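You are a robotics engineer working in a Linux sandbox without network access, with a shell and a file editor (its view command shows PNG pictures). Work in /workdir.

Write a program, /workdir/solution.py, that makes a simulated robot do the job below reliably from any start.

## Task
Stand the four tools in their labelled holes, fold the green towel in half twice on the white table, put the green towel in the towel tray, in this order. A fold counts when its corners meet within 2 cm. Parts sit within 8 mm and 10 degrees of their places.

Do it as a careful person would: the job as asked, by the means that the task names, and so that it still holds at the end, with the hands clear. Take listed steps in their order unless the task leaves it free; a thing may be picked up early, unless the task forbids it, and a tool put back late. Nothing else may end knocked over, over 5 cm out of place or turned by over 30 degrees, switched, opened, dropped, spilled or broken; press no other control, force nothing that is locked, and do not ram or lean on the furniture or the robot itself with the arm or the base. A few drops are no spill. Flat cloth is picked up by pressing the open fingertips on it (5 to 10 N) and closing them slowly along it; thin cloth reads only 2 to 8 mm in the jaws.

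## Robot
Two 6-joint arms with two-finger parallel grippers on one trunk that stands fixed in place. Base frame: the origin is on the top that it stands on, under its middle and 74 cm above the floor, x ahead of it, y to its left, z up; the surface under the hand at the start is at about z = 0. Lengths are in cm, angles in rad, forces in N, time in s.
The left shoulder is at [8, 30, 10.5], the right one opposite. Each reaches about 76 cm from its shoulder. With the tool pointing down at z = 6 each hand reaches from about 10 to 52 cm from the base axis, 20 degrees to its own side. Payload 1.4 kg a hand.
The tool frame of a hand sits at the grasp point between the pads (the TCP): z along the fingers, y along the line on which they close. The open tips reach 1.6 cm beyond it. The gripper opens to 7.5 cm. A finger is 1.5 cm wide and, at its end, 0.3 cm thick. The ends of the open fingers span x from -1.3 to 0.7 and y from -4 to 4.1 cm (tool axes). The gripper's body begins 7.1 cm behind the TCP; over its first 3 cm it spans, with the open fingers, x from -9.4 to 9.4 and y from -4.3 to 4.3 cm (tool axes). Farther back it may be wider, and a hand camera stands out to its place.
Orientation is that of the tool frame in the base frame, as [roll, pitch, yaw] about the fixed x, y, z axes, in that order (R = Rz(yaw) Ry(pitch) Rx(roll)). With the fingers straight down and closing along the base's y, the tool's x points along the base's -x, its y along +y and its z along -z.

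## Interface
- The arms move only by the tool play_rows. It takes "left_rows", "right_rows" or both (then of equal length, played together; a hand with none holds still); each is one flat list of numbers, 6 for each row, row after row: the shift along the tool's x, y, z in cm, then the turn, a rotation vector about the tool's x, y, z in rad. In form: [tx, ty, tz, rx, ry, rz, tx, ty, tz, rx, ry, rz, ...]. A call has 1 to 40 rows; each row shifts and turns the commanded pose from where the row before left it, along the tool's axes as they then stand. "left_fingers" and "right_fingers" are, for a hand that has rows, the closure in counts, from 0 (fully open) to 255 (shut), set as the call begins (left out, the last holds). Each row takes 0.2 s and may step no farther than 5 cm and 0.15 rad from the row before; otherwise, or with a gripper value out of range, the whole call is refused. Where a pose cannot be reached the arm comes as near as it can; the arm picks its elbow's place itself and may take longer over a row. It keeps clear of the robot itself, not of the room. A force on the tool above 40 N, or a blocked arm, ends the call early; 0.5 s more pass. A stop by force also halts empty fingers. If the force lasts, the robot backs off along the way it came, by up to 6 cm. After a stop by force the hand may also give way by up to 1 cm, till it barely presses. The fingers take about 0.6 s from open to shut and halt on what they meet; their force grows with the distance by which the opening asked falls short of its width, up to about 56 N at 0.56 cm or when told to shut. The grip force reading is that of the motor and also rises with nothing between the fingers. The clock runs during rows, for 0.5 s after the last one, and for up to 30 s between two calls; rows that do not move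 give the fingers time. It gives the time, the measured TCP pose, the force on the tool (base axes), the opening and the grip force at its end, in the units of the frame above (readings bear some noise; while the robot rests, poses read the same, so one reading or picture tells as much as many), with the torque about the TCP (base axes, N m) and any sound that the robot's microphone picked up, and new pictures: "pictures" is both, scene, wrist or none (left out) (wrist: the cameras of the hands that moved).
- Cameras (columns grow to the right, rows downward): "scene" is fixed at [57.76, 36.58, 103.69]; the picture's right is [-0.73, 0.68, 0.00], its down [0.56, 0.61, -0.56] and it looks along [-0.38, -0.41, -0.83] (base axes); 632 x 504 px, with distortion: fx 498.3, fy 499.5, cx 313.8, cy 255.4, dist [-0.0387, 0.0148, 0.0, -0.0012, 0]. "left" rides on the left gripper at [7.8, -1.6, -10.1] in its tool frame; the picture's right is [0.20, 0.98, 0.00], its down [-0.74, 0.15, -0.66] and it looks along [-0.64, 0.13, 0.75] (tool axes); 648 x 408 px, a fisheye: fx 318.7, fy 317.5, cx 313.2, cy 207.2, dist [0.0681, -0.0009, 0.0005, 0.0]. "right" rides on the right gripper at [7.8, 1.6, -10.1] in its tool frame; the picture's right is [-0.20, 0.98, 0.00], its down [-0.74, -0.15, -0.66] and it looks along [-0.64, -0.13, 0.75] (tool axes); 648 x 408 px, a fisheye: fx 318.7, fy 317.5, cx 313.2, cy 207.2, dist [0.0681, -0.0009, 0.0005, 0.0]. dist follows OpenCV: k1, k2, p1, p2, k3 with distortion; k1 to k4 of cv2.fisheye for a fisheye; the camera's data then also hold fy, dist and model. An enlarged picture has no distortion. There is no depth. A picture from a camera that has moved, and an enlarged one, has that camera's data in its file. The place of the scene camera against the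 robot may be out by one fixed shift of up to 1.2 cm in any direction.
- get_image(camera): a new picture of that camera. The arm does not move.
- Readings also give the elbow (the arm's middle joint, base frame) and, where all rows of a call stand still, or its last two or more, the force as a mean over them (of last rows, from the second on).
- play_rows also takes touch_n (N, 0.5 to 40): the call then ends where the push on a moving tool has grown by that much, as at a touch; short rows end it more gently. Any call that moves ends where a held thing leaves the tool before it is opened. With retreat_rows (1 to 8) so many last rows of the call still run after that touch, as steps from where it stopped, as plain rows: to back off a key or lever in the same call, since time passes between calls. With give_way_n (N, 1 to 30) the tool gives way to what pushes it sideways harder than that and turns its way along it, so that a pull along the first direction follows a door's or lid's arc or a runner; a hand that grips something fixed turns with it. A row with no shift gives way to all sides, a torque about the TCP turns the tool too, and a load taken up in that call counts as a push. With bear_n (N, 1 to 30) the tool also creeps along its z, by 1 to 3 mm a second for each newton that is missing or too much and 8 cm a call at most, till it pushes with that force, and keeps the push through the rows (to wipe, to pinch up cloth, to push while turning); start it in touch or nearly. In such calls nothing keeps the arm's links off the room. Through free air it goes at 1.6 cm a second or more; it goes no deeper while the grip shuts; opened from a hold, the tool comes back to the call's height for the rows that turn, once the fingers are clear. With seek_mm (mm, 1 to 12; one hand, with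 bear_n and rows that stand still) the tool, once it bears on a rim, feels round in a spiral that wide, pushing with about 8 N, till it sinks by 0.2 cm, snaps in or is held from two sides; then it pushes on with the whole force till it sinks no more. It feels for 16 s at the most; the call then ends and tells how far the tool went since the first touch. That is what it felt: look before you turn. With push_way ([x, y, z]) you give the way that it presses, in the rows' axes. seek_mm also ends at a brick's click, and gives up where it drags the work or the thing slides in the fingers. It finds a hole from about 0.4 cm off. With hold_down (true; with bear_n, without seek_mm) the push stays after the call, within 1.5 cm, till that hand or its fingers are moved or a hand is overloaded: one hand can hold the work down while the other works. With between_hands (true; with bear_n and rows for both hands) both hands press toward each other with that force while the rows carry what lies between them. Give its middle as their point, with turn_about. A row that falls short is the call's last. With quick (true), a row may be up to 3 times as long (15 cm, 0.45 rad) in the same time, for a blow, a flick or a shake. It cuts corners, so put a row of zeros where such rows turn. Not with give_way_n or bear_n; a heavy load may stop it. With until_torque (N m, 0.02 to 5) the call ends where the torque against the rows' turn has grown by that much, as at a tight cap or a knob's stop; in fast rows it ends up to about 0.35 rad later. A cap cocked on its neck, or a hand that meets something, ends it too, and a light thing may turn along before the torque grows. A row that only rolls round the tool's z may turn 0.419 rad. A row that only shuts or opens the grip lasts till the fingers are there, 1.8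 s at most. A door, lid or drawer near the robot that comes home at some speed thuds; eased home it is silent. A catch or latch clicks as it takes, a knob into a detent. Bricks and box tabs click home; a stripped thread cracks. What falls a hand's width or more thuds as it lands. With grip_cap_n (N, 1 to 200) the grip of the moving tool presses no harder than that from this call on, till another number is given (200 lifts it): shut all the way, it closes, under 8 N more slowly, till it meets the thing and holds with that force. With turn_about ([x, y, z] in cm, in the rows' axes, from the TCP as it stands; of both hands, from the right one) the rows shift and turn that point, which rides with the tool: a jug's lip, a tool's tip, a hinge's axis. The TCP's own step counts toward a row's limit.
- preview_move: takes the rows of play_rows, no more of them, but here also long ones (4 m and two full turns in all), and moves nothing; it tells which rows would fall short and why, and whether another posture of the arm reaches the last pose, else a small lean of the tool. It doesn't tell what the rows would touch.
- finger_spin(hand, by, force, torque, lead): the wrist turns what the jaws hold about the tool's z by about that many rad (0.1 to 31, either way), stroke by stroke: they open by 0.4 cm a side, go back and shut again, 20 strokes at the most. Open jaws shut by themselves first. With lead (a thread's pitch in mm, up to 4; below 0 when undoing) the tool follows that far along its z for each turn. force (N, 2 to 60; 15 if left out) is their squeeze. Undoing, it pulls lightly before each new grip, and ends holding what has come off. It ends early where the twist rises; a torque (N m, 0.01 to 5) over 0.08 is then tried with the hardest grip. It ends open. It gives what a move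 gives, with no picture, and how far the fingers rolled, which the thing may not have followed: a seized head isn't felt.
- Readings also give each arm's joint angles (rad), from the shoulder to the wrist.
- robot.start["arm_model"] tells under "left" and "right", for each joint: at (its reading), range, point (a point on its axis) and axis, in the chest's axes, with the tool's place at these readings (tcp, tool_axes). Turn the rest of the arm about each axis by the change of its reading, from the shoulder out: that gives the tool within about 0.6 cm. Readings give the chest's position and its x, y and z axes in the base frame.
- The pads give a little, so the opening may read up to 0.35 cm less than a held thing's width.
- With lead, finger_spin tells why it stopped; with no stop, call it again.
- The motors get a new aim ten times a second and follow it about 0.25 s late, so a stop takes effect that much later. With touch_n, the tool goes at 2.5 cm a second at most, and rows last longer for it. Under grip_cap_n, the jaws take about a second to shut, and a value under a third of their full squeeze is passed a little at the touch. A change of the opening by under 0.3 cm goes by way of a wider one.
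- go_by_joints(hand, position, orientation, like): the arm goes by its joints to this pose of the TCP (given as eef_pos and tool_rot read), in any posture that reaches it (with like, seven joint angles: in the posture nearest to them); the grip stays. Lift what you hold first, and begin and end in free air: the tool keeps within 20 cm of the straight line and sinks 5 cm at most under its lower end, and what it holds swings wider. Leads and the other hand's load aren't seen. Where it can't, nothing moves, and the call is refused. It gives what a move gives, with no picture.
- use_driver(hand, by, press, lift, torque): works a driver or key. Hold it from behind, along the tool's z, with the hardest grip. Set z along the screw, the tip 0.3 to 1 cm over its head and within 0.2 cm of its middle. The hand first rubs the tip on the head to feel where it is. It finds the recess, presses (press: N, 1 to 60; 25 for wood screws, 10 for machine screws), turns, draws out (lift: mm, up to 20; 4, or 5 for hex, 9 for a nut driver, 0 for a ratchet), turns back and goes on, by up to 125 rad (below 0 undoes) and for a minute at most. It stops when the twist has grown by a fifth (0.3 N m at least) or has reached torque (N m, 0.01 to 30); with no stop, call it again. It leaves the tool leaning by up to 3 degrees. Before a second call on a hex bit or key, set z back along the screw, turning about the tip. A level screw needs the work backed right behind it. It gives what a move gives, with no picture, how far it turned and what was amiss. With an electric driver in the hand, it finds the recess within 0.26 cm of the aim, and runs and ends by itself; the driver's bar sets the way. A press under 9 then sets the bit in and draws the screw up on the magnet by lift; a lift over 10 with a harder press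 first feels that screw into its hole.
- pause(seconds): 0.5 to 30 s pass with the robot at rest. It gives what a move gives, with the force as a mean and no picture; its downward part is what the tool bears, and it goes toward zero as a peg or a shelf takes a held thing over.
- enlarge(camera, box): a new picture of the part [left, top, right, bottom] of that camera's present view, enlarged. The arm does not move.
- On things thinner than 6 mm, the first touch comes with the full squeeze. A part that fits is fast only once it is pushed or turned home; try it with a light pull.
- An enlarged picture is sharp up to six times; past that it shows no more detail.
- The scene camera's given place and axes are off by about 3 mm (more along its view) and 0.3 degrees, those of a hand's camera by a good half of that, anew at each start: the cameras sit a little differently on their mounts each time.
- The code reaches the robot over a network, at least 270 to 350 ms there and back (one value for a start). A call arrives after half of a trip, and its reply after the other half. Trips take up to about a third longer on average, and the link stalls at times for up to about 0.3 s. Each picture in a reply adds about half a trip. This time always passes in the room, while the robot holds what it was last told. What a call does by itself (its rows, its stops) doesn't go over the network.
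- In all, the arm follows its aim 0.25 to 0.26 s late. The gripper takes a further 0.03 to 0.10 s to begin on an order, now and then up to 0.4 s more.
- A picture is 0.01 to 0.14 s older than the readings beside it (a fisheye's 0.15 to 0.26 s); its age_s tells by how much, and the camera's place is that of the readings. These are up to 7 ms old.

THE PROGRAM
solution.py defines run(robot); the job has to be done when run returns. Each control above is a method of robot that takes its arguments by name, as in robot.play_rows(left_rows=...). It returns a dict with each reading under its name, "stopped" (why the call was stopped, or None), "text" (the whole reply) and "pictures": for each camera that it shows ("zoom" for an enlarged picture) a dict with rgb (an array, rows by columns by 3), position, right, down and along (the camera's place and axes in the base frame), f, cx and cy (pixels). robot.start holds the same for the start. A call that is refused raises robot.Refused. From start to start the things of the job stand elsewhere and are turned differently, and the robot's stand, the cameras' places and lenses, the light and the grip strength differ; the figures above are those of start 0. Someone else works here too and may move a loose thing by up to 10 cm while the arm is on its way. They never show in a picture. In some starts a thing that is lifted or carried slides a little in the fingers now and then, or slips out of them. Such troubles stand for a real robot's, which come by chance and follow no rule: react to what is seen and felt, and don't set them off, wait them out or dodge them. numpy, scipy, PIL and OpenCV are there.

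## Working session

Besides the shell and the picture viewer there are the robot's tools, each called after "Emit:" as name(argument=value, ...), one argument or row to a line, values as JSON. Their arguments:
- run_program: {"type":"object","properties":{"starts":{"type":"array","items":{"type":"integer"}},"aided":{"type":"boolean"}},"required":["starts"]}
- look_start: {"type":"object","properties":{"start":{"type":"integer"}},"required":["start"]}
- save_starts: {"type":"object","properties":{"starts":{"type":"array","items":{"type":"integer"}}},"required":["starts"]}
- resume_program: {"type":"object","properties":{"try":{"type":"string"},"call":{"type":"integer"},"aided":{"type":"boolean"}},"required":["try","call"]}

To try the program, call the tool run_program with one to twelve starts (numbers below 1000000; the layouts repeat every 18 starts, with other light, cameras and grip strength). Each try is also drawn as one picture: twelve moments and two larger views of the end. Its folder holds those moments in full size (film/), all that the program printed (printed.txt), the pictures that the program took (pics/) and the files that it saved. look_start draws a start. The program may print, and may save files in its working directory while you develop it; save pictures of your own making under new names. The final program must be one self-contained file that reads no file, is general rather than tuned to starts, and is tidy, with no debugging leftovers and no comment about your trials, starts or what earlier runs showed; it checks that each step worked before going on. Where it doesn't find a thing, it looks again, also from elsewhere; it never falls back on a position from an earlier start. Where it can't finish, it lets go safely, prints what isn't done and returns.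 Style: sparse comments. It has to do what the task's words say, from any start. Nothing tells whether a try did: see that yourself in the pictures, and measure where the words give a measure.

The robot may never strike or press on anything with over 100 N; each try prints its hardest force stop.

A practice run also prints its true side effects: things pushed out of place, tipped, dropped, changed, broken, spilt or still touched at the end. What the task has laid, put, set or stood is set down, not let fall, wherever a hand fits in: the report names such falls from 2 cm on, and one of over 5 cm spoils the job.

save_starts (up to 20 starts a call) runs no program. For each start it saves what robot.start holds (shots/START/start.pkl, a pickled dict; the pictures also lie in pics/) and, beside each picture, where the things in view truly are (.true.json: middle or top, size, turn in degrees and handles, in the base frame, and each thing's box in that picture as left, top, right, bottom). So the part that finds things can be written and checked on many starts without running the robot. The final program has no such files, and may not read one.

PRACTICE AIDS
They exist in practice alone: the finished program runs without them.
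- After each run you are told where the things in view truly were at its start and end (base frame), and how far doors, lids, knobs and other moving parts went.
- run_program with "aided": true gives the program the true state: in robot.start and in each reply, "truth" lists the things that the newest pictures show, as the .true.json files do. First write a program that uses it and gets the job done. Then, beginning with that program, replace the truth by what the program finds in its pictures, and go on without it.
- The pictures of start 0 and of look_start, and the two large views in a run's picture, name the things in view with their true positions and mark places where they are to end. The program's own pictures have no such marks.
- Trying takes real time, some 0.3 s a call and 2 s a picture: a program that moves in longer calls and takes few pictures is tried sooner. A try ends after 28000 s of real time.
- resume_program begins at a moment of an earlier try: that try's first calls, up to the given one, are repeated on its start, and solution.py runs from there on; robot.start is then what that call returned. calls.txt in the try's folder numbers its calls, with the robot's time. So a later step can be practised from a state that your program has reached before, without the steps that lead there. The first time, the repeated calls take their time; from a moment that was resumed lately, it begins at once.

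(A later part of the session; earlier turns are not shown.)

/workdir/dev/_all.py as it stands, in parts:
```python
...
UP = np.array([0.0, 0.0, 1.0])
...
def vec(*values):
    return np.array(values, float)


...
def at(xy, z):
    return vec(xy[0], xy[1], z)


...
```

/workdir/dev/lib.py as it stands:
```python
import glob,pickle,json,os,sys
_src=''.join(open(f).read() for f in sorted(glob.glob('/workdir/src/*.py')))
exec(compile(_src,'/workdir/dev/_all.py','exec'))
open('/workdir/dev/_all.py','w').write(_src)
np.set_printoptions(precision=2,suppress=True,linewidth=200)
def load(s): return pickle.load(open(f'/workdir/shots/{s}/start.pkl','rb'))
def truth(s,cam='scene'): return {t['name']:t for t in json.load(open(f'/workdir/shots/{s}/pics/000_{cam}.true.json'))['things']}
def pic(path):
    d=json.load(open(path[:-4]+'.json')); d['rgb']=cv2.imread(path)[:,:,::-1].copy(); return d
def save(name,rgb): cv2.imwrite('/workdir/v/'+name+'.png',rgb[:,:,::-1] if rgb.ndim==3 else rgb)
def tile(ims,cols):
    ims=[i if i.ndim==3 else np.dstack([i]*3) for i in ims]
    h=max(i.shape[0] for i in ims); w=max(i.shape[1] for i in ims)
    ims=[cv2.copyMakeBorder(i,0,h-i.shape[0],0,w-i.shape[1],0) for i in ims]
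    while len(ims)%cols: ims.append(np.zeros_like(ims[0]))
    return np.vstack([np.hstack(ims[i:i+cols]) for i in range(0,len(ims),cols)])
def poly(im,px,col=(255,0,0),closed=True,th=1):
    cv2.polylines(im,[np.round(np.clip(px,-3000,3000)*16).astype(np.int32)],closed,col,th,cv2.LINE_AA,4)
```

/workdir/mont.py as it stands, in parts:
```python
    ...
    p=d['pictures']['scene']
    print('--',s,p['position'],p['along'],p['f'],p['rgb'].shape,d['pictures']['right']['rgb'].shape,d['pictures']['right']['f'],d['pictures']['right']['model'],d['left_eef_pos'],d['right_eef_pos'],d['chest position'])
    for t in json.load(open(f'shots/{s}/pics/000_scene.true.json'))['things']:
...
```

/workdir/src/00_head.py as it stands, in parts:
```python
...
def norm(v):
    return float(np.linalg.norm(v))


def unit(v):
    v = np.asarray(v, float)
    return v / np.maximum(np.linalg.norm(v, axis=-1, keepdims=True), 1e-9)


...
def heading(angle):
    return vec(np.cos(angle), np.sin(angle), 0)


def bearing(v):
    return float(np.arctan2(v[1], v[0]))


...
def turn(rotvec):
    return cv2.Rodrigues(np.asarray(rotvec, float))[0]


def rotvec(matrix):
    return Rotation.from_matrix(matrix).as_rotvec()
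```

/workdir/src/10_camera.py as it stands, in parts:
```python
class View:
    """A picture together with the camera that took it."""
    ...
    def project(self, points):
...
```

View /workdir/v/a.png

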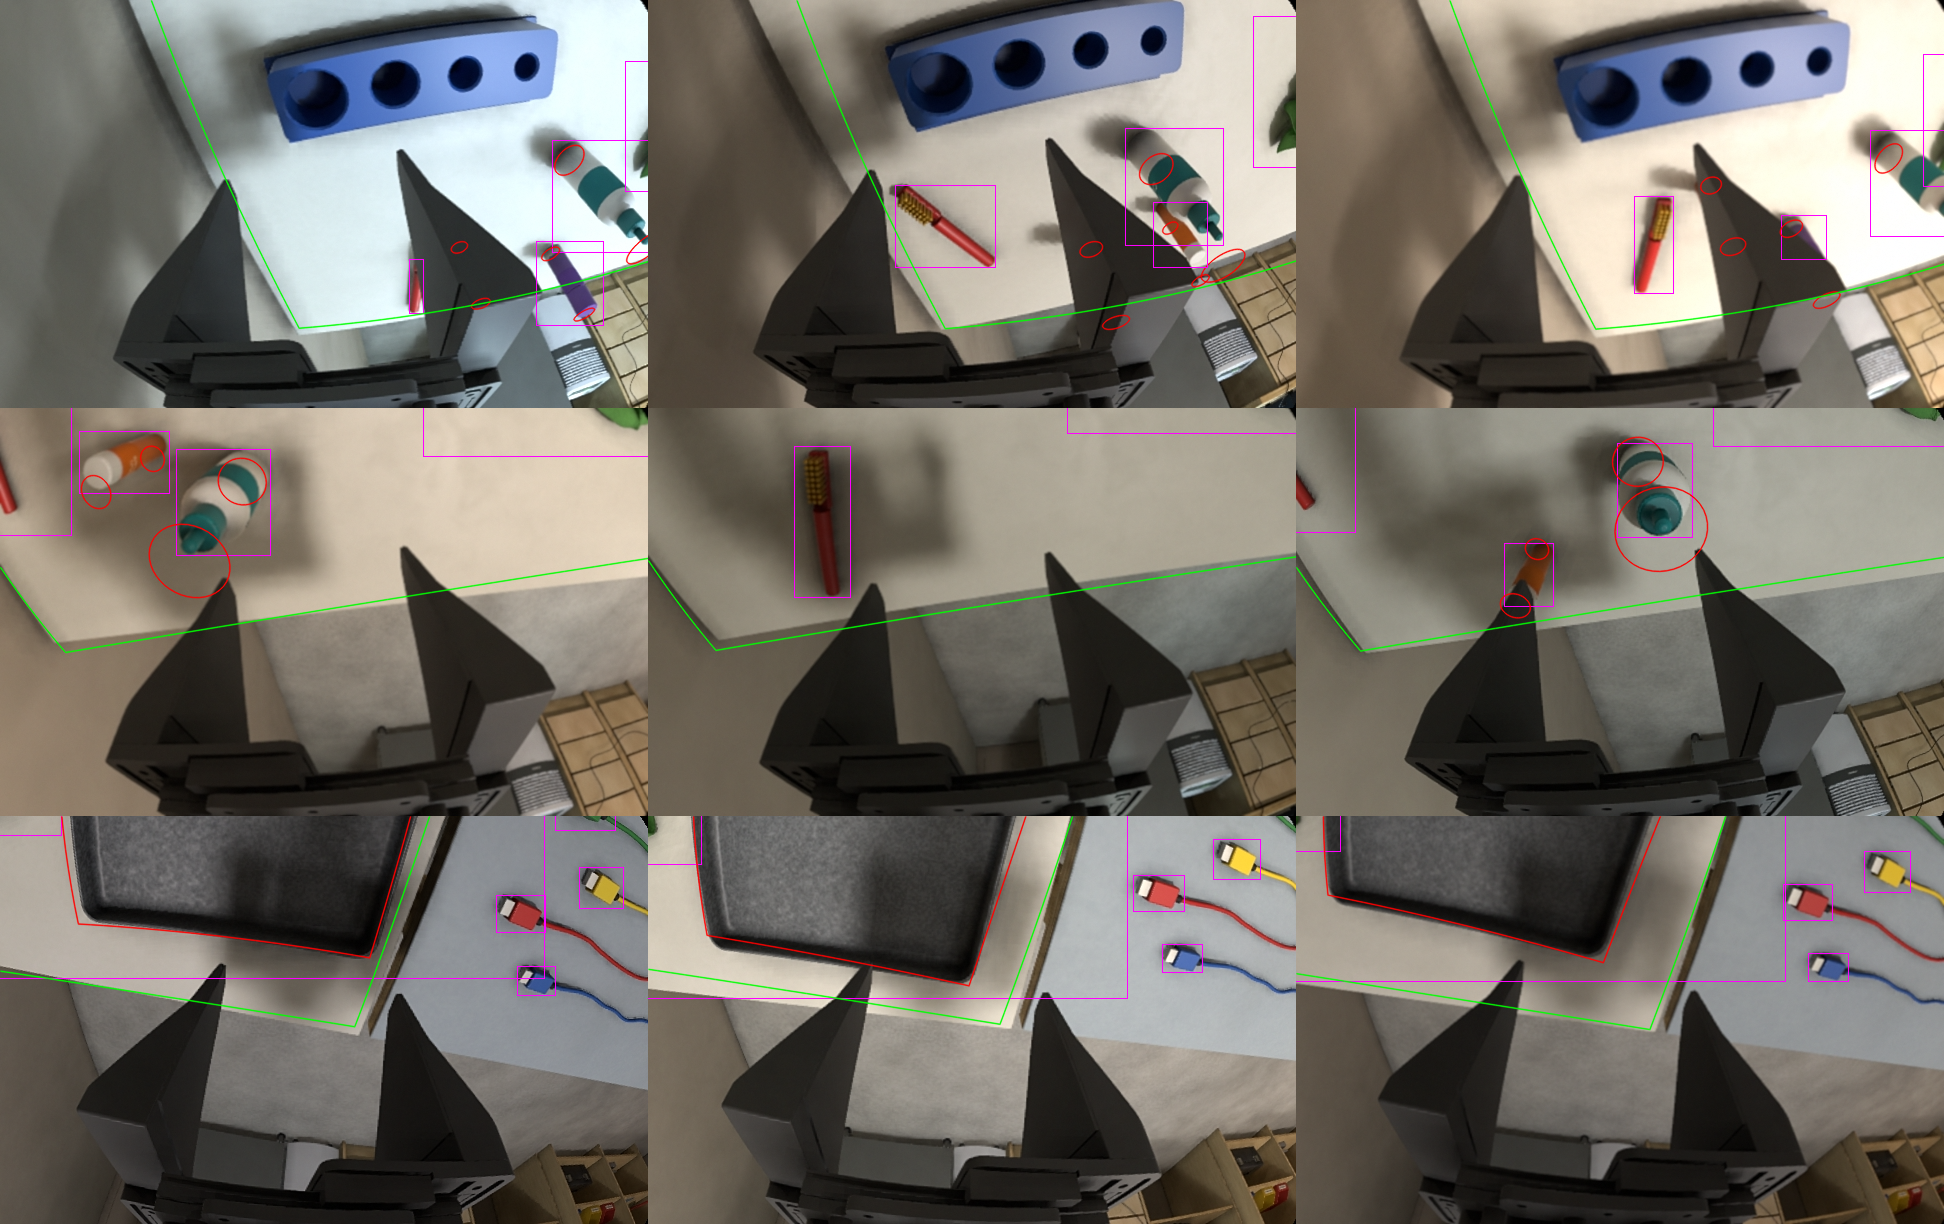

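```bash
cd /workdir && cat > dev/a2.py <<'E'
from lib import *
for s in (0,3,8):
  d=load(s)
  for h in ('left','right'):
    m=d['arm_model'][h]; P=np.array(m['point']); A=np.array(m['axis']); q=np.array(m['at'])
    tcp=np.array(m['tcp']); R=np.array(m['tool_axes']).T
    # bring to reference q=(0,0,0,pi/2,0,pi/2,0)
    ref=np.array([0,0,0,np.pi/2,0,np.pi/2,0])
    for i in range(7):
        T=turn(A[i]*(ref[i]-q[i]))
        P[i+1:]=(P[i+1:]-P[i])@T.T+P[i]; A[i+1:]=A[i+1:]@T.T; tcp=T@(tcp-P[i])+P[i]; R=T@R
    if s==0: print(h);print(P);print(A)
    print(tcp,R.round(3).tolist())
    Rr=Rotation.from_euler('xyz',d[h+'_tool_rot']).as_matrix(); v=View(d['pictures'][h])
    print('cam in tool',Rr.T@(v.pos-d[h+'_eef_pos']),np.degrees(rotvec(Rr.T@v.rot)))
E
cd dev; python3 a2.py
```

```text
left
[[ 6.   30.   -4.09]
 [ 8.   29.99  0.  ]
 [ 8.   29.99  0.  ]
 [ 8.   30.   26.41]
 [32.5  30.   32.4 ]
 [39.9  30.   36.34]
 [43.43 30.   32.39]]
[[ 0.  0. -1.]
 [-0.  1.  0.]
 [ 0.  0.  0.]
 [-0.  1. -0.]
 [-0.  1. -0.]
 [ 0. -0.  1.]
 [-1.  0.  0.]]
[56.53 30.   27.99] [[-0.0, 0.0, 1.0], [0.0, 1.0, -0.0], [-1.0, 0.0, -0.0]]
cam in tool [  7.88  -1.59 -10.1 ] [-34.37 -28.09  74.66]
right
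[[  6.   -30.    -4.09]
 [  8.   -30.     0.  ]
 [  8.   -30.     0.  ]
 [  8.   -30.    26.4 ]
 [ 32.51 -30.    32.4 ]
 [ 39.9  -30.    36.35]
 [ 43.44 -30.    32.4 ]]
[[ 0.  0.  1.]
 [ 0.  1.  0.]
 [ 0.  0.  0.]
 [ 0.  1.  0.]
 [ 0.  1.  0.]
 [ 0. -0. -1.]
 [ 1. -0. -0.]]
[ 56.53 -30.    27.99] [[-0.0, 0.0, 1.0], [-0.0, 1.0, -0.0], [-1.0, -0.0, -0.0]]
cam in tool [  7.73   1.58 -10.09] [-29.62 -36.28  96.83]
[56.53 30.   28.  ] [[0.0, -0.0, 1.0], [0.0, 1.0, -0.0], [-1.0, 0.0, 0.0]]
cam in tool [  7.84  -1.71 -10.13] [-34.31 -27.93  74.79]
[ 56.53 -30.01  28.01] [[0.0, 0.0, 1.0], [-0.0, 1.0, -0.0], [-1.0, 0.0, 0.0]]
cam in tool [  7.75   1.66 -10.1 ] [-29.49 -36.22  96.91]
[56.53 29.99 28.  ] [[0.0, 0.0, 1.0], [-0.0, 1.0, -0.0], [-1.0, 0.0, 0.0]]
cam in tool [  7.83  -1.73 -10.11] [-34.34 -28.    74.68]
[ 56.54 -30.    28.01] [[-0.0, -0.0, 1.0], [-0.0, 1.0, 0.0], [-1.0, -0.0, -0.0]]
cam in tool [  7.75   1.64 -10.11] [-29.51 -36.39  96.82]
```

```bash
cd /workdir && cat > src/20_arm.py <<'E'
class Pose:
    def __init__(self, pos, rot):
        self.pos, self.rot = np.array(pos, float), np.array(rot, float)

    def moved(self, shift):
        return Pose(self.pos + shift, self.rot)

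    def raised(self, height):
        return self.moved(UP * height)

    def turned(self, rotation, about):
        return Pose(about + rotation @ (self.pos - about), rotation @ self.rot)

    def to_world(self, points):
        return np.asarray(points, float) @ self.rot.T + self.pos

    def to_local(self, points):
        return (np.asarray(points, float) - self.pos) @ self.rot

    def toward(self, other, part):
        swing = turn(part * rotvec(self.rot.T @ other.rot))
        return Pose(self.pos + part * (other.pos - self.pos), self.rot @ swing)

    def angle_to(self, other):
        return float(np.arccos(np.clip((np.sum(self.rot * other.rot) - 1) / 2, -1, 1)))


def pointing(yaw, tilt=0.0):
    """Fingers down and tipped forward by tilt, the hand camera looking along yaw."""
    return turn(UP * yaw) @ turn([0, -tilt, 0]) @ np.diag([-1.0, 1.0, -1.0])


class Kinematics:
    """Joints: base yaw, shoulder, elbow and wrist pitch, wrist yaw, roll."""

    UPPER_ARM, FOREARM, FOREARM_BEND, WRIST = 26.4, np.hypot(24.5, 6.0), np.arctan2(6.0, 24.5), 7.4
    SHOULDER = vec(2.0, 10.5)
    WRIST_TO_TCP = vec(4.4, 0.0, 16.63)
    LEVEL_TOOL = np.array([[0.0, 0, 1], [0, 1, 0], [-1, 0, 0]])
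    USED = [0, 1, 3, 4, 5, 6]
    ZERO = vec(0, 0, np.pi / 2, 0, np.pi / 2, 0)

    def __init__(self, model):
        self.base = at(model["point"][0], 0.0)
        side = np.sign(model["axis"][0][2])
        self.sign = vec(side, 1, 1, 1, side, side)
        self.low, self.high = np.sort([self.from_reading(end) for end in np.transpose(model["range"])], 0)

    def from_reading(self, angles):
        return (np.asarray(angles, float)[self.USED] - self.ZERO) * self.sign

    def chain(self, q):
        """Shoulder, elbow, wrist pitch joint and wrist centre."""
        slopes = [np.pi / 2 - q[1], self.FOREARM_BEND - q[1] - q[2], -q[1] - q[2] - q[3]]
        links = vec(self.UPPER_ARM, self.FOREARM, self.WRIST)[:, None] * np.c_[np.cos(slopes), np.sin(slopes)]
        plane = np.cumsum(np.vstack([self.SHOULDER, links]), 0)
        return self.base + plane[:, :1] * heading(q[0]) + plane[:, 1:] * UP

    def forward(self, q):
        rot = turn(UP * q[0]) @ turn([0, sum(q[1:4]), 0]) @ turn(-UP * q[4]) @ turn([q[5], 0, 0]) @ self.LEVEL_TOOL
        return Pose(self.chain(q)[-1] + rot @ self.WRIST_TO_TCP, rot)

    def inverse(self, pose):
        wrist = pose.pos - pose.rot @ self.WRIST_TO_TCP - self.base
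        yaw = bearing(wrist)
        m = turn(-UP * yaw) @ pose.rot @ self.LEVEL_TOOL.T
        pitch = np.arctan2(-m[2, 0], m[0, 0])
        reach = vec(norm(wrist[:2]), wrist[2]) - self.SHOULDER - self.WRIST * vec(np.cos(pitch), -np.sin(pitch))
        a, b, c = self.UPPER_ARM, self.FOREARM, norm(reach)
        if not 3 < c < a + b:
            return None
        shoulder = np.pi / 2 - bearing(reach) - np.arccos((a * a + c * c - b * b) / (2 * a * c))
        elbow = np.pi / 2 + self.FOREARM_BEND - np.arccos((a * a + b * b - c * c) / (2 * a * b))
        return vec(yaw, shoulder, elbow, pitch - shoulder - elbow, -np.arcsin(np.clip(m[1, 0], -1, 1)),
                   np.arctan2(-m[1, 2], m[1, 1]))

    def margin(self, pose):
        """Radians left to the nearest joint limit; below zero the pose is out of reach."""
        q = self.inverse(pose)
        return -1.0 if q is None else float(min((q - self.low).min(), (self.high - q).min()))


E
cat > dev/a3.py <<'E'
from lib import *
for s in (0,3):
  d=load(s)
  for h in ('left','right'):
    k=Kinematics(d['arm_model'][h]); q=k.from_reading(d[h+'_joint angles']); p=k.forward(q)
    print(q,p.pos,d[h+'_eef_pos'],k.inverse(p),k.low,k.high)
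for tilt in (-45,-30,-15,0,15,30,45,60,90):
    print(tilt,[ (r,(lambda zs:(min(zs),max(zs)) if zs else None)([z for z in range(0,80) if k.margin(Pose([6+r,-30,z],pointing(0,np.radians(tilt))))>0.02])) for r in range(10,75,5)])
E
cd dev; python3 a3.py | sed 's/, None//g'
```

```text
[-0.01  0.44 -0.25  1.4   0.   -0.01] [39.71 29.68 11.73] [39.69, 29.66, 11.73] [-0.01  0.44 -0.25  1.4   0.   -0.  ] [-3.02 -1.54 -1.54 -1.54 -1.54 -2.06] [2.58 2.06 1.48 1.54 1.54 2.06]
[-1.03  0.03  0.24  1.3   0.01 -1.03] [ 15.99 -54.04  12.2 ] [15.99, -54.06, 12.23] [-1.03  0.03  0.24  1.3   0.01 -1.03] [-2.58 -1.54 -1.54 -1.54 -1.54 -2.06] [3.02 2.06 1.48 1.54 1.54 2.06]
[-0.01  0.44 -0.25  1.4   0.   -0.01] [39.66 29.67 11.74] [39.64, 29.67, 11.72] [-0.01  0.44 -0.25  1.4   0.   -0.01] [-3.02 -1.54 -1.54 -1.54 -1.54 -2.06] [2.58 2.06 1.48 1.54 1.54 2.06]
[ 0.01  0.45 -0.29  1.43 -0.    0.01] [ 39.72 -29.73  12.26] [39.73, -29.74, 12.23] [ 0.01  0.45 -0.29  1.43 -0.    0.01] [-2.58 -1.54 -1.54 -1.54 -1.54 -2.06] [3.02 2.06 1.48 1.54 1.54 2.06]
-45 [(10, (0, 7)), (15, (0, 5)), (20, (0, 2)), (25), (30), (35), (40), (45), (50), (55), (60), (65), (70)]
-30 [(10, (0, 9)), (15, (0, 9)), (20, (0, 7)), (25, (0, 5)), (30, (0, 0)), (35), (40), (45), (50), (55), (60), (65), (70)]
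-15 [(10, (0, 12)), (15, (0, 12)), (20, (0, 12)), (25, (0, 11)), (30, (0, 9)), (35, (0, 5)), (40), (45), (50), (55), (60), (65), (70)]
0 [(10, (0, 14)), (15, (0, 16)), (20, (0, 17)), (25, (0, 17)), (30, (0, 16)), (35, (0, 14)), (40, (0, 10)), (45, (0, 4)), (50), (55), (60), (65), (70)]
15 [(10, (0, 17)), (15, (0, 20)), (20, (0, 22)), (25, (0, 23)), (30, (0, 23)), (35, (0, 22)), (40, (0, 19)), (45, (0, 16)), (50, (0, 9)), (55), (60), (65), (70)]
30 [(10, (0, 21)), (15, (0, 26)), (20, (0, 28)), (25, (0, 29)), (30, (0, 30)), (35, (0, 29)), (40, (0, 28)), (45, (0, 25)), (50, (0, 20)), (55, (0, 13)), (60, (0, 1)), (65), (70)]
45 [(10, (7, 28)), (15, (0, 32)), (20, (0, 35)), (25, (0, 37)), (30, (0, 37)), (35, (0, 37)), (40, (0, 35)), (45, (0, 33)), (50, (0, 29)), (55, (0, 24)), (60, (0, 17)), (65, (0, 6)), (70)]
60 [(10), (15, (11, 40)), (20, (4, 43)), (25, (3, 44)), (30, (0, 44)), (35, (0, 44)), (40, (0, 42)), (45, (0, 40)), (50, (0, 37)), (55, (0, 33)), (60, (0, 28)), (65, (0, 21)), (70, (0, 9))]
90 [(10), (15), (20, (23, 57)), (25, (16, 57)), (30, (15, 57)), (35, (9, 56)), (40, (8, 55)), (45, (6, 54)), (50, (3, 51)), (55, (0, 48)), (60, (0, 44)), (65, (0, 39)), (70, (0, 33))]
```

```bash
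cd /workdir && cat > src/30_rig.py <<'E'
FULL_OPENING = 7.5


class Arm(Kinematics):
    def __init__(self, name, start):
        super().__init__(start["arm_model"][name])
        self.name = name
        self.read(start)

    def read(self, reply):
        if self.name + "_eef_pos" not in reply:
            return
        rot = Rotation.from_euler("xyz", reply[self.name + "_tool_rot"]).as_matrix()
        self.pose = Pose(reply[self.name + "_eef_pos"], rot)
        self.joints = self.from_reading(reply[self.name + "_joint angles"])
        self.force = np.array(reply.get(self.name + "_mean force", reply[self.name + "_ft_force"]), float)
        self.opening = reply[self.name + "_gripper_width"]


class Rig:
    """The robot, with moves given as poses in the base frame."""

    def __init__(self, robot):
        self.robot = robot
        self.left, self.right = Arm("left", robot.start), Arm("right", robot.start)
        self.arms = (self.left, self.right)
        self.scene = View(robot.start["pictures"]["scene"])

    def call(self, control, **arguments):
        reply = getattr(self.robot, control)(**arguments)
        for arm in self.arms:
            arm.read(reply)
        return reply

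    def move(self, paths, step=3.0, swing=0.13, jaws=None, rest=0, **options):
        """Plays one list of poses for each moving arm, at most step cm and swing rad a row."""
        poses = {arm: [arm.pose] for arm in paths}
        for goals in zip(*paths.values()):
            legs = [(poses[arm], poses[arm][-1], goal) for arm, goal in zip(paths, goals)]
            count = int(max(max(norm(b.pos - a.pos) / step, a.angle_to(b) / swing) for _, a, b in legs)) + 1
            for track, a, b in legs:
                track.extend(a.toward(b, (i + 1) / count) for i in range(count))
        rows = {arm: [[*a.to_local(b.pos), *rotvec(a.rot.T @ b.rot)] for a, b in zip(track, track[1:])]
                + [[0.0] * 6] * rest for arm, track in poses.items()}
        for first in range(0, len(next(iter(rows.values()))), 40):
            for arm in paths:
                options[arm.name + "_rows"] = np.round(rows[arm][first:first + 40], 5).ravel().tolist()
                if jaws is not None:
                    options[arm.name + "_fingers"] = int(round(255 * (1 - jaws / FULL_OPENING)))
            reply = self.call("play_rows", **options)
            if reply["stopped"]:
                break
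        return reply

    def go(self, arm, *poses, **options):
        return self.move({arm: poses}, **options)

    def hand_view(self, arm):
        return View(self.call("get_image", camera=arm.name)["pictures"][arm.name])

    def zoom(self, points):
        """An enlarged scene picture that holds these points."""
        pixels = np.clip(self.scene.project(points), 0, self.scene.size - 1)
        box = [*np.floor(pixels.min(0)), *np.ceil(pixels.max(0))]
        view = View(self.call("enlarge", camera="scene", box=[int(v) for v in box])["pictures"]["zoom"])
        view.pos, view.rot = self.scene.pos, self.scene.rot
        return view


def box_corners(centre, half):
    return np.asarray(centre) + np.array([[x, y, z] for x in (-1, 1) for y in (-1, 1) for z in (-1, 1)]) * half


E
cat > dev/log.py <<'E'
import pickle as _pk, time as _tm, os as _os, traceback as _tb
np.set_printoptions(precision=2, suppress=True, linewidth=200)
TRUTH = {}
class Logged:
    def __init__(self, robot):
        self._r = robot; self.start = robot.start; self.Refused = robot.Refused; self.n = 0
        self.f = open('log.pkl', 'wb'); self._put('start', {}, robot.start); self.clock = 0
    def _put(self, name, kw, r):
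        for t in r.get('truth') or []: TRUTH[t['name']] = t
        self.clock = r.get('clock', getattr(self, 'clock', 0))
        rr = dict(r)
        rr['pictures'] = {c: {**p, 'rgb': cv2.imencode('.png', p['rgb'], [cv2.IMWRITE_PNG_COMPRESSION, 1])[1]} for c, p in (r.get('pictures') or {}).items()}
        _pk.dump((self.n, name, kw, rr), self.f); self.f.flush()
    def __getattr__(self, name):
        def f(**kw):
            self.n += 1
            r = getattr(self._r, name)(**kw)
            self._put(name, kw, r)
            short = [l for l in r['text'].split('\n') if 'out of reach' in l or 'sound' in l or 'left the' in l]
            if (r['stopped'] and 'touch_n' not in kw) or short: print('   !', self.n, r['stopped'], short)
            return r
        return f
def note(*a):
    print('[%d %.0fs]' % (ROBOT.n, ROBOT.clock), *[round(float(x), 3) if isinstance(x, (float, np.floating)) else x for x in a])
def towel_truth():
    t = TRUTH.get('green towel')
    return (t['own_corners'], t['lies_open'], t['top_z']) if t else None
E
cat > build.py <<'E'
import glob,sys,re
# build.py final | build.py dev [experiment file]
src=''.join(open(f).read() for f in sorted(glob.glob('/workdir/src/*.py')))
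if sys.argv[1]=='final':
    src=''.join(l for l in src.splitlines(True) if not re.match(r'\s*note\(',l) and not l.rstrip().endswith('#DEV'))
    src=src.rstrip()+'\n'
else:
    src+=open('/workdir/dev/log.py').read()
    if len(sys.argv)>2: src+='\n'+open(sys.argv[2]).read()
    src+='''
_run = run
def run(robot):
    global ROBOT
    ROBOT = Logged(robot); t = _tm.time()
    try: _run(ROBOT)
    finally: print('real time %.0f cpu %.0f' % (_tm.time() - t, _tm.process_time()))
'''
compile(src,'solution.py','exec')
open('/workdir/solution.py','w').write(src)
E
cat >> dev/lib.py <<'E'
def note(*a): print(*a)
def rundir(k): return glob.glob('/workdir/runs/%03d_*'%k)[0]
def readlog(k,decode=True):
    out=[]
    with open(rundir(k)+'/log.pkl','rb') as f:
        while True:
            try: e=pickle.load(f)
            except Exception: break
            if decode:
                for p in e[3]['pictures'].values(): p['rgb']=cv2.imdecode(p['rgb'],1)
            out.append(e)
    return out
def tr(r): return {t['name']:t for t in r.get('truth') or []}
def label(im,s): cv2.putText(im,str(s),(4,16),0,0.55,(255,0,0),2); return im
E
cat > dev/e1.py <<'E'
def run(robot):
    rig = Rig(robot); R, L = rig.right, rig.left; d = np.radians
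    rig.go(R, R.pose.raised(3), Pose([24,-50,20], pointing(d(-20),d(20))), Pose([40,-28,20], pointing(0,d(45))))
    for roll in (0, 90, -90):
        p = Pose([40,-28,22], pointing(0,d(45)) @ turn([0,0,d(roll)]))
        note(R.margin(p))
        for j in (7.5, 0):
            rig.go(R, p, jaws=j, rest=4)
            rig.zoom(box_corners(R.pose.to_world([0,0,-8]), 9))
            rig.hand_view(R)
    rng = np.random.default_rng(0)
    n = 0
    while n < 30:
        p = Pose([rng.uniform(16,36), rng.uniform(-50,-25), rng.uniform(16,24)], pointing(rng.uniform(-1.6,0.6), rng.uniform(0,0.7)) @ turn([rng.uniform(-.4,.4),0,0]))
        if R.margin(p) < 0.05 or p.to_world([8,1.6,-10])[2] < 19 or p.to_world([-10,0,-20])[1] < -54: continue
        look = p.to_local([26,-42,2]) - vec(7.8,1.6,-10)
        if unit(look) @ unit([-0.5,-0.13,0.85]) < 0.93: continue
        q0, q1 = R.joints, R.inverse(p)
        r = rig.go(R, *[R.forward(q0+(q1-q0)*t) for t in (.25,.5,.75,1)], jaws=7.5, rest=2)
        note(p.pos, R.pose.pos-p.pos, np.degrees(rotvec(R.pose.rot@p.rot.T)), R.force, 'truth' in r)
        rig.hand_view(R); n += 1
E
python3 build.py dev dev/e1.py
```

```text
(no output)
```

Emit:
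run_program(
  starts=[4],
  aided=true,
)

```text
start 4: the program ran to its end; ended at 129 s after 79 calls; force stops 0; side effects: none; picture: runs/003_start4/film.png
truly, at the start (base frame, cm): plate cleaner bottle middle [26.1, -28.1, 5.8], turned 116.0 degrees; bed glue tube middle [33.8, -38.1, 4.6], turned 105.0 degrees; nozzle needle tube middle [26.3, -47.2, 3.7], turned 93.0 degrees; nozzle brush middle [32.8, -53.0, 1.0], turned -110.0 degrees; green towel middle [26.6, -9.2, 1.6], its own corners [[21.3, -13.7, 0.1], [30.3, -19.5, 1.0], [28.5, 3.7, 0.1], [23.9, 1.1, 0.1]], 24% lying open; white table top [15.5, -14.0, 0.0], turned -90.0 degrees; tray top [30.0, 16.4, 0.4], turned 87.0 degrees; red motor plug middle [35.3, 43.8, 0.6], turned -180.0 degrees; towel tray middle [30.0, 16.4, 1.3], turned 87.0 degrees; blue motor plug middle [40.0, 48.8, 0.6], turned -180.0 degrees; green motor plug middle [25.9, 44.8, 0.6], turned -180.0 degrees; yellow motor plug middle [30.6, 49.8, 0.6], turned -180.0 degrees
truly, at the end (base frame, cm): plate cleaner bottle middle [26.1, -28.1, 5.8], turned 116.0 degrees; bed glue tube middle [33.8, -38.1, 4.6], turned 105.0 degrees; nozzle needle tube middle [26.3, -47.2, 3.7], turned 93.0 degrees; nozzle brush middle [32.8, -53.0, 1.0], turned -110.0 degrees; green towel middle [26.6, -9.2, 1.6], its own corners [[21.3, -13.7, 0.1], [30.3, -19.5, 1.0], [28.5, 3.7, 0.1], [23.9, 1.1, 0.1]], 24% lying open; white table top [15.5, -14.0, 0.0], turned -90.0 degrees; tray top [30.0, 16.4, 0.4], turned 87.0 degrees; red motor plug middle [35.3, 43.8, 0.6], turned -180.0 degrees; towel tray middle [30.0, 16.4, 1.3], turned 87.0 degrees; blue motor plug middle [40.0, 48.8, 0.6], turned -180.0 degrees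; green motor plug middle [25.9, 44.8, 0.6], turned -180.0 degrees; yellow motor plug middle [30.6, 49.8, 0.6], turned -180.0 degrees
29.61  17.74] [-0.14 -0.06 -0.03] [ 0.01 -0.16  0.3 ] [ 0.5  -0.95  0.34] True
[30 49s] [ 23.22 -35.58  20.22] [-0.13  0.12 -0.02] [ 0.09  0.01 -0.28] [-0.51  0.2  -1.3 ] True
[32 52s] [ 23.49 -38.17  17.73] [ 0.02 -0.15  0.27] [-0.64  0.25  0.1 ] [0.25 0.08 0.54] True
[34 54s] [ 18.31 -33.27  16.05] [ 0.25 -0.05 -0.03] [ 0.71 -0.15  0.53] [ 0.39 -0.69  1.13] True
[36 57s] [ 18.38 -39.33  20.99] [-0.39  0.13 -0.36] [-0.12  0.43 -0.44] [ 0.88  1.19 -1.43] True
[38 61s] [ 33.03 -27.77  16.6 ] [ 0.16 -0.28  0.15] [-0.12 -0.68  0.36] [-1.68 -0.46 -1.85] True
[40 64s] [ 27.53 -30.12  18.65] [0.12 0.35 0.16] [ 0.15  0.53 -0.68] [ 0.43 -0.03  0.65] True
[42 67s] [ 26.56 -28.67  17.44] [-0.06 -0.27  0.13] [-0.32 -0.83 -0.33] [-0.17 -0.58  0.38] True
[44 70s] [ 17.86 -43.95  22.43] [ 0.2  -0.17 -0.22] [-0.06  1.07  0.51] [ 0.58  0.68 -1.06] True
[46 74s] [ 31.91 -38.97  16.33] [-0.25  0.11  0.32] [-0.11 -0.43  0.28] [-1.24  0.42 -0.48] True
[48 79s] [ 19.43 -37.64  18.86] [0.38 0.04 0.08] [ 0.03 -0.08 -0.27] [0.83 0.05 1.33] True
[50 84s] [ 27.63 -29.67  17.11] [-0.38  0.07 -0.19] [0.24 0.32 0.44] [-0.61 -0.87 -1.03] True
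[52 87s] [ 28.1  -38.73  19.54] [0.1  0.14 0.21] [-0.35 -0.55 -0.44] [-1.21  0.36 -1.22] True
[54 89s] [ 33.2  -32.15  17.19] [-0.02 -0.1   0.05] [0.24 0.07 0.28] [ 0.22 -0.47  0.52] True
[56 93s] [ 22.54 -35.16  17.63] [ 0.32  0.12 -0.07] [ 0.15 -0.19 -0.36] [ 1.36 -0.32  1.11] True
[58 95s] [ 30.6  -36.03  16.2 ] [-0.43 -0.   -0.03] [-0.43  0.39  0.35] [-1.74  1.1  -1.74] True
[60 99s] [ 19.44 -28.91  19.59] [ 0.4  -0.08  0.03] [ 0.39  0.06 -0.37] [ 0.13 -0.69  1.16] True
[62 102s] [ 17.25 -36.04  16.15] [-0.13 -0.11  0.16] [-0.54 -0.25  0.08] [0.74 0.34 0.85] True
[64 105s] [ 22.06 -38.56  18.35] [-0.18  0.23 -0.26] [ 0.46 -0.11  0.31] [-1.47  0.41 -1.77] True
[66 108s] [ 19.98 -35.55  18.16] [ 0.16 -0.06  0.12] [-0.05  0.33 -0.43] [0.78 0.28 0.9 ] True
[68 112s] [ 20.41 -48.74  22.59] [ 0.    0.08 -0.17] [0.35 0.   0.11] [-0.19  0.59 -0.61] True
[70 115s] [ 20.55 -33.42  16.84] [-0.07 -0.18  0.04] [-0.43  0.25  0.06] [ 0.34 -1.02  1.25] True
[72 118s] [ 17.89 -41.43  17.49] [ 0.07  0.19 -0.2 ] [-0.07 -0.18 -0.27] [ 0.29  1.01 -1.36] True
[74 121s] [ 16.33 -25.85  16.11] [ 0.09 -0.03  0.3 ] [ 0.33 -0.34  0.43] [ 0.44 -0.56  0.88] True
[76 125s] [ 19.51 -36.97  17.76] [-0.12  0.04 -0.14] [ 0.14 -0.13 -0.32] [-0.76 -0.01 -1.88] True
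[78 128s] [ 18.18 -35.9   17.47] [ 0.06 -0.03  0.17] [-0.2   0.3   0.47] [0.71 0.11 0.55] True
real time 121 cpu 2
```

```bash
cd /workdir && cat > dev/a4.py <<'E'
from lib import *
L=readlog(3); ims=[]
for n,name,kw,r in L:
    if 'right_eef_pos' in r: P=Pose(r['right_eef_pos'],Rotation.from_euler('xyz',r['right_tool_rot']).as_matrix())
    if name=='enlarge':
        v=View(r['pictures']['zoom'])
        d=P.rot.T@unit(P.pos-v.pos); print(d)
        a,b=np.meshgrid(np.arange(-13,13,1/24),np.arange(-20,4,1/24))
        pts=np.stack([0*a-2,a,b],-1) if abs(d[0])>.7 else np.stack([a,0*a,b],-1)
        px=v.project(P.to_world(pts)).astype(np.float32)
        im=cv2.remap(v.rgb,px[...,0],px[...,1],1); im=(255*(im/255.)**.6).astype(np.uint8)
        for i in range(-12,13,2):
            cv2.putText(im,str(i),((i+13)*24-6,570),0,.4,(255,0,0))
            for j in range(-20,4,2):
                cv2.circle(im,((i+13)*24,(j+20)*24),1,(255,0,0),-1); cv2.putText(im,str(j),(0,(j+20)*24+4),0,.4,(255,0,0))
        ims.append(im)
save('a',tile([ims[i] for i in (0,2,4,1,3,5)],3))
E
cd dev; python3 a4.py
```

```text
[ 1.   -0.05 -0.01]
[ 1.   -0.05 -0.  ]
[-0.04 -1.   -0.01]
[-0.06 -1.   -0.01]
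[-0.56 -0.83 -0.01]
[-0.56 -0.83 -0.01]
```

View /workdir/v/a.png

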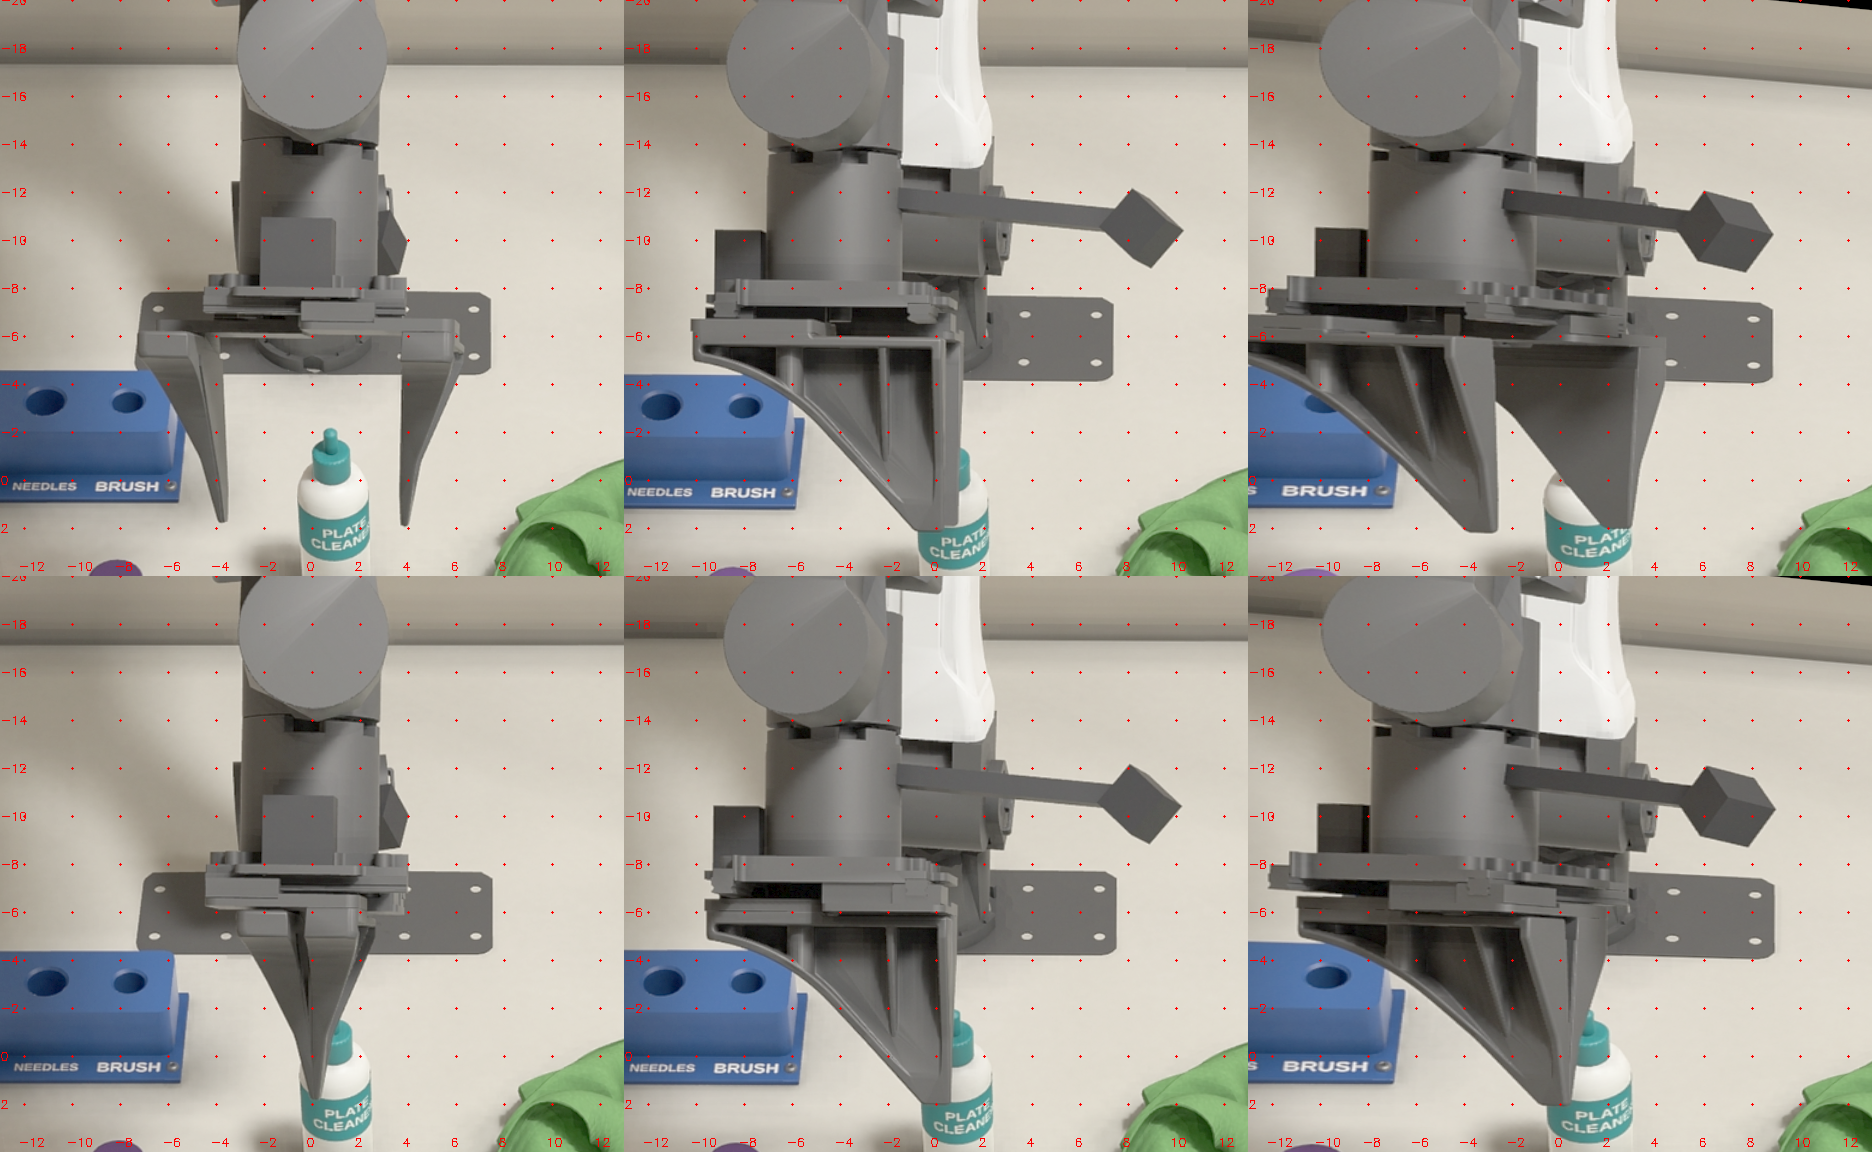

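```bash
cd /workdir && cat > dev/a5.py <<'E'
from lib import *
L=readlog(int(sys.argv[1]),False)
arm=Arm('right',L[0][3]); obs=[]
def corners(t):
    R=turn([0,0,np.radians(t['yaw'])])@turn([np.radians(t['tilt']),0,0])
    return box_corners([0,0,0],np.array(t['size'])/2)@R.T+t['centre']
names=['bed glue tube','nozzle needle tube','nozzle brush','plate cleaner bottle']
def shape(t,x):
    if 'bottle' in t['name']:
        R=turn([0,0,np.radians(t['yaw'])])
        return np.vstack([box_corners([0,0,x[0]/2],[1.75,1.75,x[0]/2]),box_corners([0,0,10.6],[x[1],x[1],1])])@R.T+at(t['centre'],0)
    return corners(t)
prev=arm.joints
for n,name,kw,r in L:
    if name=='play_rows': prev=arm.joints
    arm.read(r)
    if name=='get_image' and n>19:
        p=r['pictures']['right']; p['rgb']=np.zeros((408,648,3)); v=View(p); T=tr(r)
        obs.append((n,arm.joints.copy(),arm.pose,v,[T[k] for k in names if 'box' in T[k]],np.sign(arm.joints-prev)))
import copy
def res1(o,x,sh):
    n,q,P,v,ts,_=o; w=copy.copy(v); D=turn(x[3:]); w.rot=D@v.rot; w.pos=P.pos+x[:3]+D@(v.pos-P.pos)
    out=[]
    for t in ts:
        px=w.project(shape(t,sh)); out+=list(np.r_[px.min(0),px.max(0)]-t['box'])
    return np.array(out)
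X=np.zeros((len(obs),6)); sh=np.array([9,.8])
for it in range(4):
    for i,o in enumerate(obs): X[i]=least_squares(lambda x:res1(o,x,sh),X[i],loss='soft_l1',f_scale=.5).x
    sh=least_squares(lambda s:np.concatenate([res1(o,x,s) for o,x in zip(obs,X)]),sh,loss='soft_l1').x
print(sh)
for o,x in zip(obs,X):
    Rz=turn(-UP*o[1][0]); r=res1(o,x,sh)
    print(o[0],len(o[4]),'%.1f'%np.median(abs(r)),o[1],o[5].astype(int),'dp',Rz@x[:3],'rot',np.degrees(Rz@x[3:]).round(1))
pickle.dump((obs,X),open('/tmp/obs.pkl','wb'))
E
cd dev; python3 a5.py 3
```

```text
[9.  0.8]
21 0 nan [-0.62 -0.53  0.48  1.38  0.05 -0.44] [-1 -1 -1  1  1 -1] dp [0. 0. 0.] rot [0. 0. 0.]
23 0 nan [ 0.04 -0.75  0.56  1.38  0.34 -0.14] [ 1 -1  1  0  1  1] dp [0. 0. 0.] rot [0. 0. 0.]
25 0 nan [-0.78 -0.53  0.38  1.27 -0.18  0.55] [-1  1 -1 -1 -1  1] dp [0. 0. 0.] rot [0. 0. 0.]
27 0 nan [-0.96 -0.36  0.32  1.34 -0.18 -1.48] [-1  1 -1  1  1 -1] dp [0. 0. 0.] rot [0. 0. 0.]
29 0 nan [ 0.11 -0.49  0.42  1.36  0.37  1.44] [ 1 -1  1  1  1  1] dp [0. 0. 0.] rot [0. 0. 0.]
31 0 nan [-0.1  -0.41  0.27  1.46  0.4   0.71] [-1  1 -1  1  1 -1] dp [0. 0. 0.] rot [0. 0. 0.]
33 0 nan [-0.6  -0.29  0.28  1.39 -0.13  0.21] [-1  1  1 -1 -1 -1] dp [0. 0. 0.] rot [0. 0. 0.]
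35 0 nan [-0.32 -0.66  0.54  1.43  0.15  0.84] [ 1 -1  1  1  1  1] dp [0. 0. 0.] rot [0. 0. 0.]
37 0 nan [-0.92 -0.65  0.39  1.38 -0.27 -0.13] [-1  1 -1 -1 -1 -1] dp [0. 0. 0.] rot [0. 0. 0.]
39 0 nan [ 0.04 -0.07  0.13  1.42  0.21  1.6 ] [ 1  1 -1  1  1  1] dp [0. 0. 0.] rot [0. 0. 0.]
41 0 nan [ 0.19 -0.3   0.26  1.43  0.47  1.21] [ 1 -1  1  1  1 -1] dp [0. 0. 0.] rot [0. 0. 0.]
43 0 nan [ 0.27 -0.26  0.28  1.42  0.45  0.84] [ 1  1  1 -1 -1 -1] dp [0. 0. 0.] rot [0. 0. 0.]
45 0 nan [-0.73 -0.46  0.22  1.47 -0.07 -0.95] [-1 -1 -1  1 -1 -1] dp [0. 0. 0.] rot [0. 0. 0.]
47 0 nan [-0.48 -0.    0.09  1.34 -0.06  0.7 ] [ 1  1 -1 -1  1  1] dp [0. 0. 0.] rot [0. 0. 0.]
49 0 nan [-0.52 -0.51  0.36  1.45 -0.19 -0.72] [-1 -1  1  1 -1 -1] dp [0. 0. 0.] rot [0. 0. 0.]
51 0 nan [ 0.05 -0.35  0.36  1.38  0.29  1.41] [ 1  1  0 -1  1  1] dp [0. 0. 0.] rot [0. 0. 0.]
53 0 nan [-0.4  -0.12  0.05  1.44  0.09  0.49] [-1  1 -1  1 -1 -1] dp [0. 0. 0.] rot [0. 0. 0.]
55 0 nan [-0.18 -0.02  0.08  1.41  0.08  1.16] [ 1  1  1 -1 -1  1] dp [0. 0. 0.] rot [0. 0. 0.]
57 0 nan [-0.18 -0.27  0.28  1.48  0.23  0.42] [ 1 -1  1  1  1 -1] dp [0. 0. 0.] rot [0. 0. 0.]
59 0 nan [-0.4   0.    0.12  1.39 -0.13  0.43] [-1  1 -1 -1 -1  1] dp [0. 0. 0.] rot [0. 0. 0.]
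61 0 nan [ 0.24 -0.73  0.45  1.39  0.28  0.55] [ 1 -1  1  0  1  1] dp [0. 0. 0.] rot [0. 0. 0.]
63 0 nan [-0.93 -0.6   0.53  1.44 -0.39 -0.28] [-1  1  1  1 -1 -1] dp [0. 0. 0.] rot [0. 0. 0.]
65 0 nan [-0.63 -0.34  0.3   1.45 -0.02  0.55] [ 1  1 -1  1  1  1] dp [0. 0. 0.] rot [0. 0. 0.]
67 0 nan [-0.74 -0.49  0.41  1.44 -0.29  0.14] [-1 -1  1 -1 -1 -1] dp [0. 0. 0.] rot [0. 0. 0.]
69 0 nan [-0.74 -0.29  0.13  1.44 -0.   -1.26] [ 1  1 -1  1  1 -1] dp [0. 0. 0.] rot [0. 0. 0.]
71 0 nan [-0.39 -0.63  0.51  1.31 -0.17 -0.16] [ 1 -1  1 -1 -1  1] dp [0. 0. 0.] rot [0. 0. 0.]
73 0 nan [-0.92 -0.55  0.45  1.38 -0.36 -0.9 ] [-1  1 -1  1 -1 -1] dp [0. 0. 0.] rot [0. 0. 0.]
75 0 nan [ 0.17 -0.79  0.57  1.42  0.    0.57] [ 1 -1  1  1  1  1] dp [0. 0. 0.] rot [0. 0. 0.]
77 0 nan [-0.05 -0.47  0.44  1.44  0.42  0.12] [-1  1 -1  1  1 -1] dp [0. 0. 0.] rot [0. 0. 0.]
79 0 nan [-0.13 -0.79  0.56  1.36  0.43  0.71] [-1 -1  1 -1  1  1] dp [0. 0. 0.] rot [0. 0. 0.]
numpy/_core/fromnumeric.py:3860: RuntimeWarning: Mean of empty slice.
  return _methods._mean(a, axis=axis, dtype=dtype,
numpy/_core/_methods.py:144: RuntimeWarning: invalid value encountered in scalar divide
  ret = ret.dtype.type(ret / rcount)
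```

```bash
cd /workdir && cat >> src/10_camera.py <<'E'
class Map:
    """A level grid over the table; rows run along x, columns along y."""

    def __init__(self, low, high, cell):
        self.low, self.cell = np.asarray(low, float)[:2], cell
        axes = [np.arange(self.low[i], high[i], cell) for i in (0, 1)]
        self.xy = np.stack(np.meshgrid(*axes, indexing="ij"), -1)

    def cells(self, xy):
        return (np.asarray(xy, float)[..., :2] - self.low) / self.cell

    def picture(self, view, z=0.0, image=None):
        pixels = view.project(np.dstack([self.xy, np.full(self.xy.shape[:2], z)]))
        return sample(view.rgb if image is None else image, pixels)


def sample(image, pixels):
    pixels = np.asarray(pixels, np.float32)
    if pixels.ndim == 2:
        return sample(image, pixels[None])[0]
    return cv2.remap(image, pixels, None, cv2.INTER_LINEAR)


E
cat > dev/a6.py <<'E'
from lib import *
ims=[]
def grid(im,m,step=2):
    for x in np.arange(np.ceil(m.low[0]),m.xy[-1,-1,0],step):
        for y in np.arange(np.ceil(m.low[1]),m.xy[-1,-1,1],step):
            r,c=m.cells([x,y]); cv2.circle(im,(int(round(c)),int(round(r))),1,(255,0,0),-1)
            cv2.putText(im,'%d'%x,(0,int(r)+4),0,.4,(255,0,0)); cv2.putText(im,'%d'%y,(int(c)-8,im.shape[0]-3),0,.35,(255,0,0))
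    return im
v=View(pic('../runs/002_start4/pics/001_zoom.png'))
m=Map([7,-60],[21,-36],1/30)
for z in (0.3,4.5): ims.append(grid(m.picture(v,z),m))
v=View(pic('../runs/002_start4/pics/004_zoom.png'))
for z in (4.5,): ims.append(grid(m.picture(v,z),m))
v=View([e for e in readlog(3) if e[1]=='enlarge'][1][3]['pictures']['zoom'])
m=Map([0,-42],[14,-18],1/30); ims.append(grid(m.picture(v,0.05),m))
for s in (0,14): ims.append(grid(m.picture(View(load(s)['pictures']['scene']),0.05),m))
save('a',tile(ims,2))
E
cd dev; python3 a6.py
```

```text
(no output)
```

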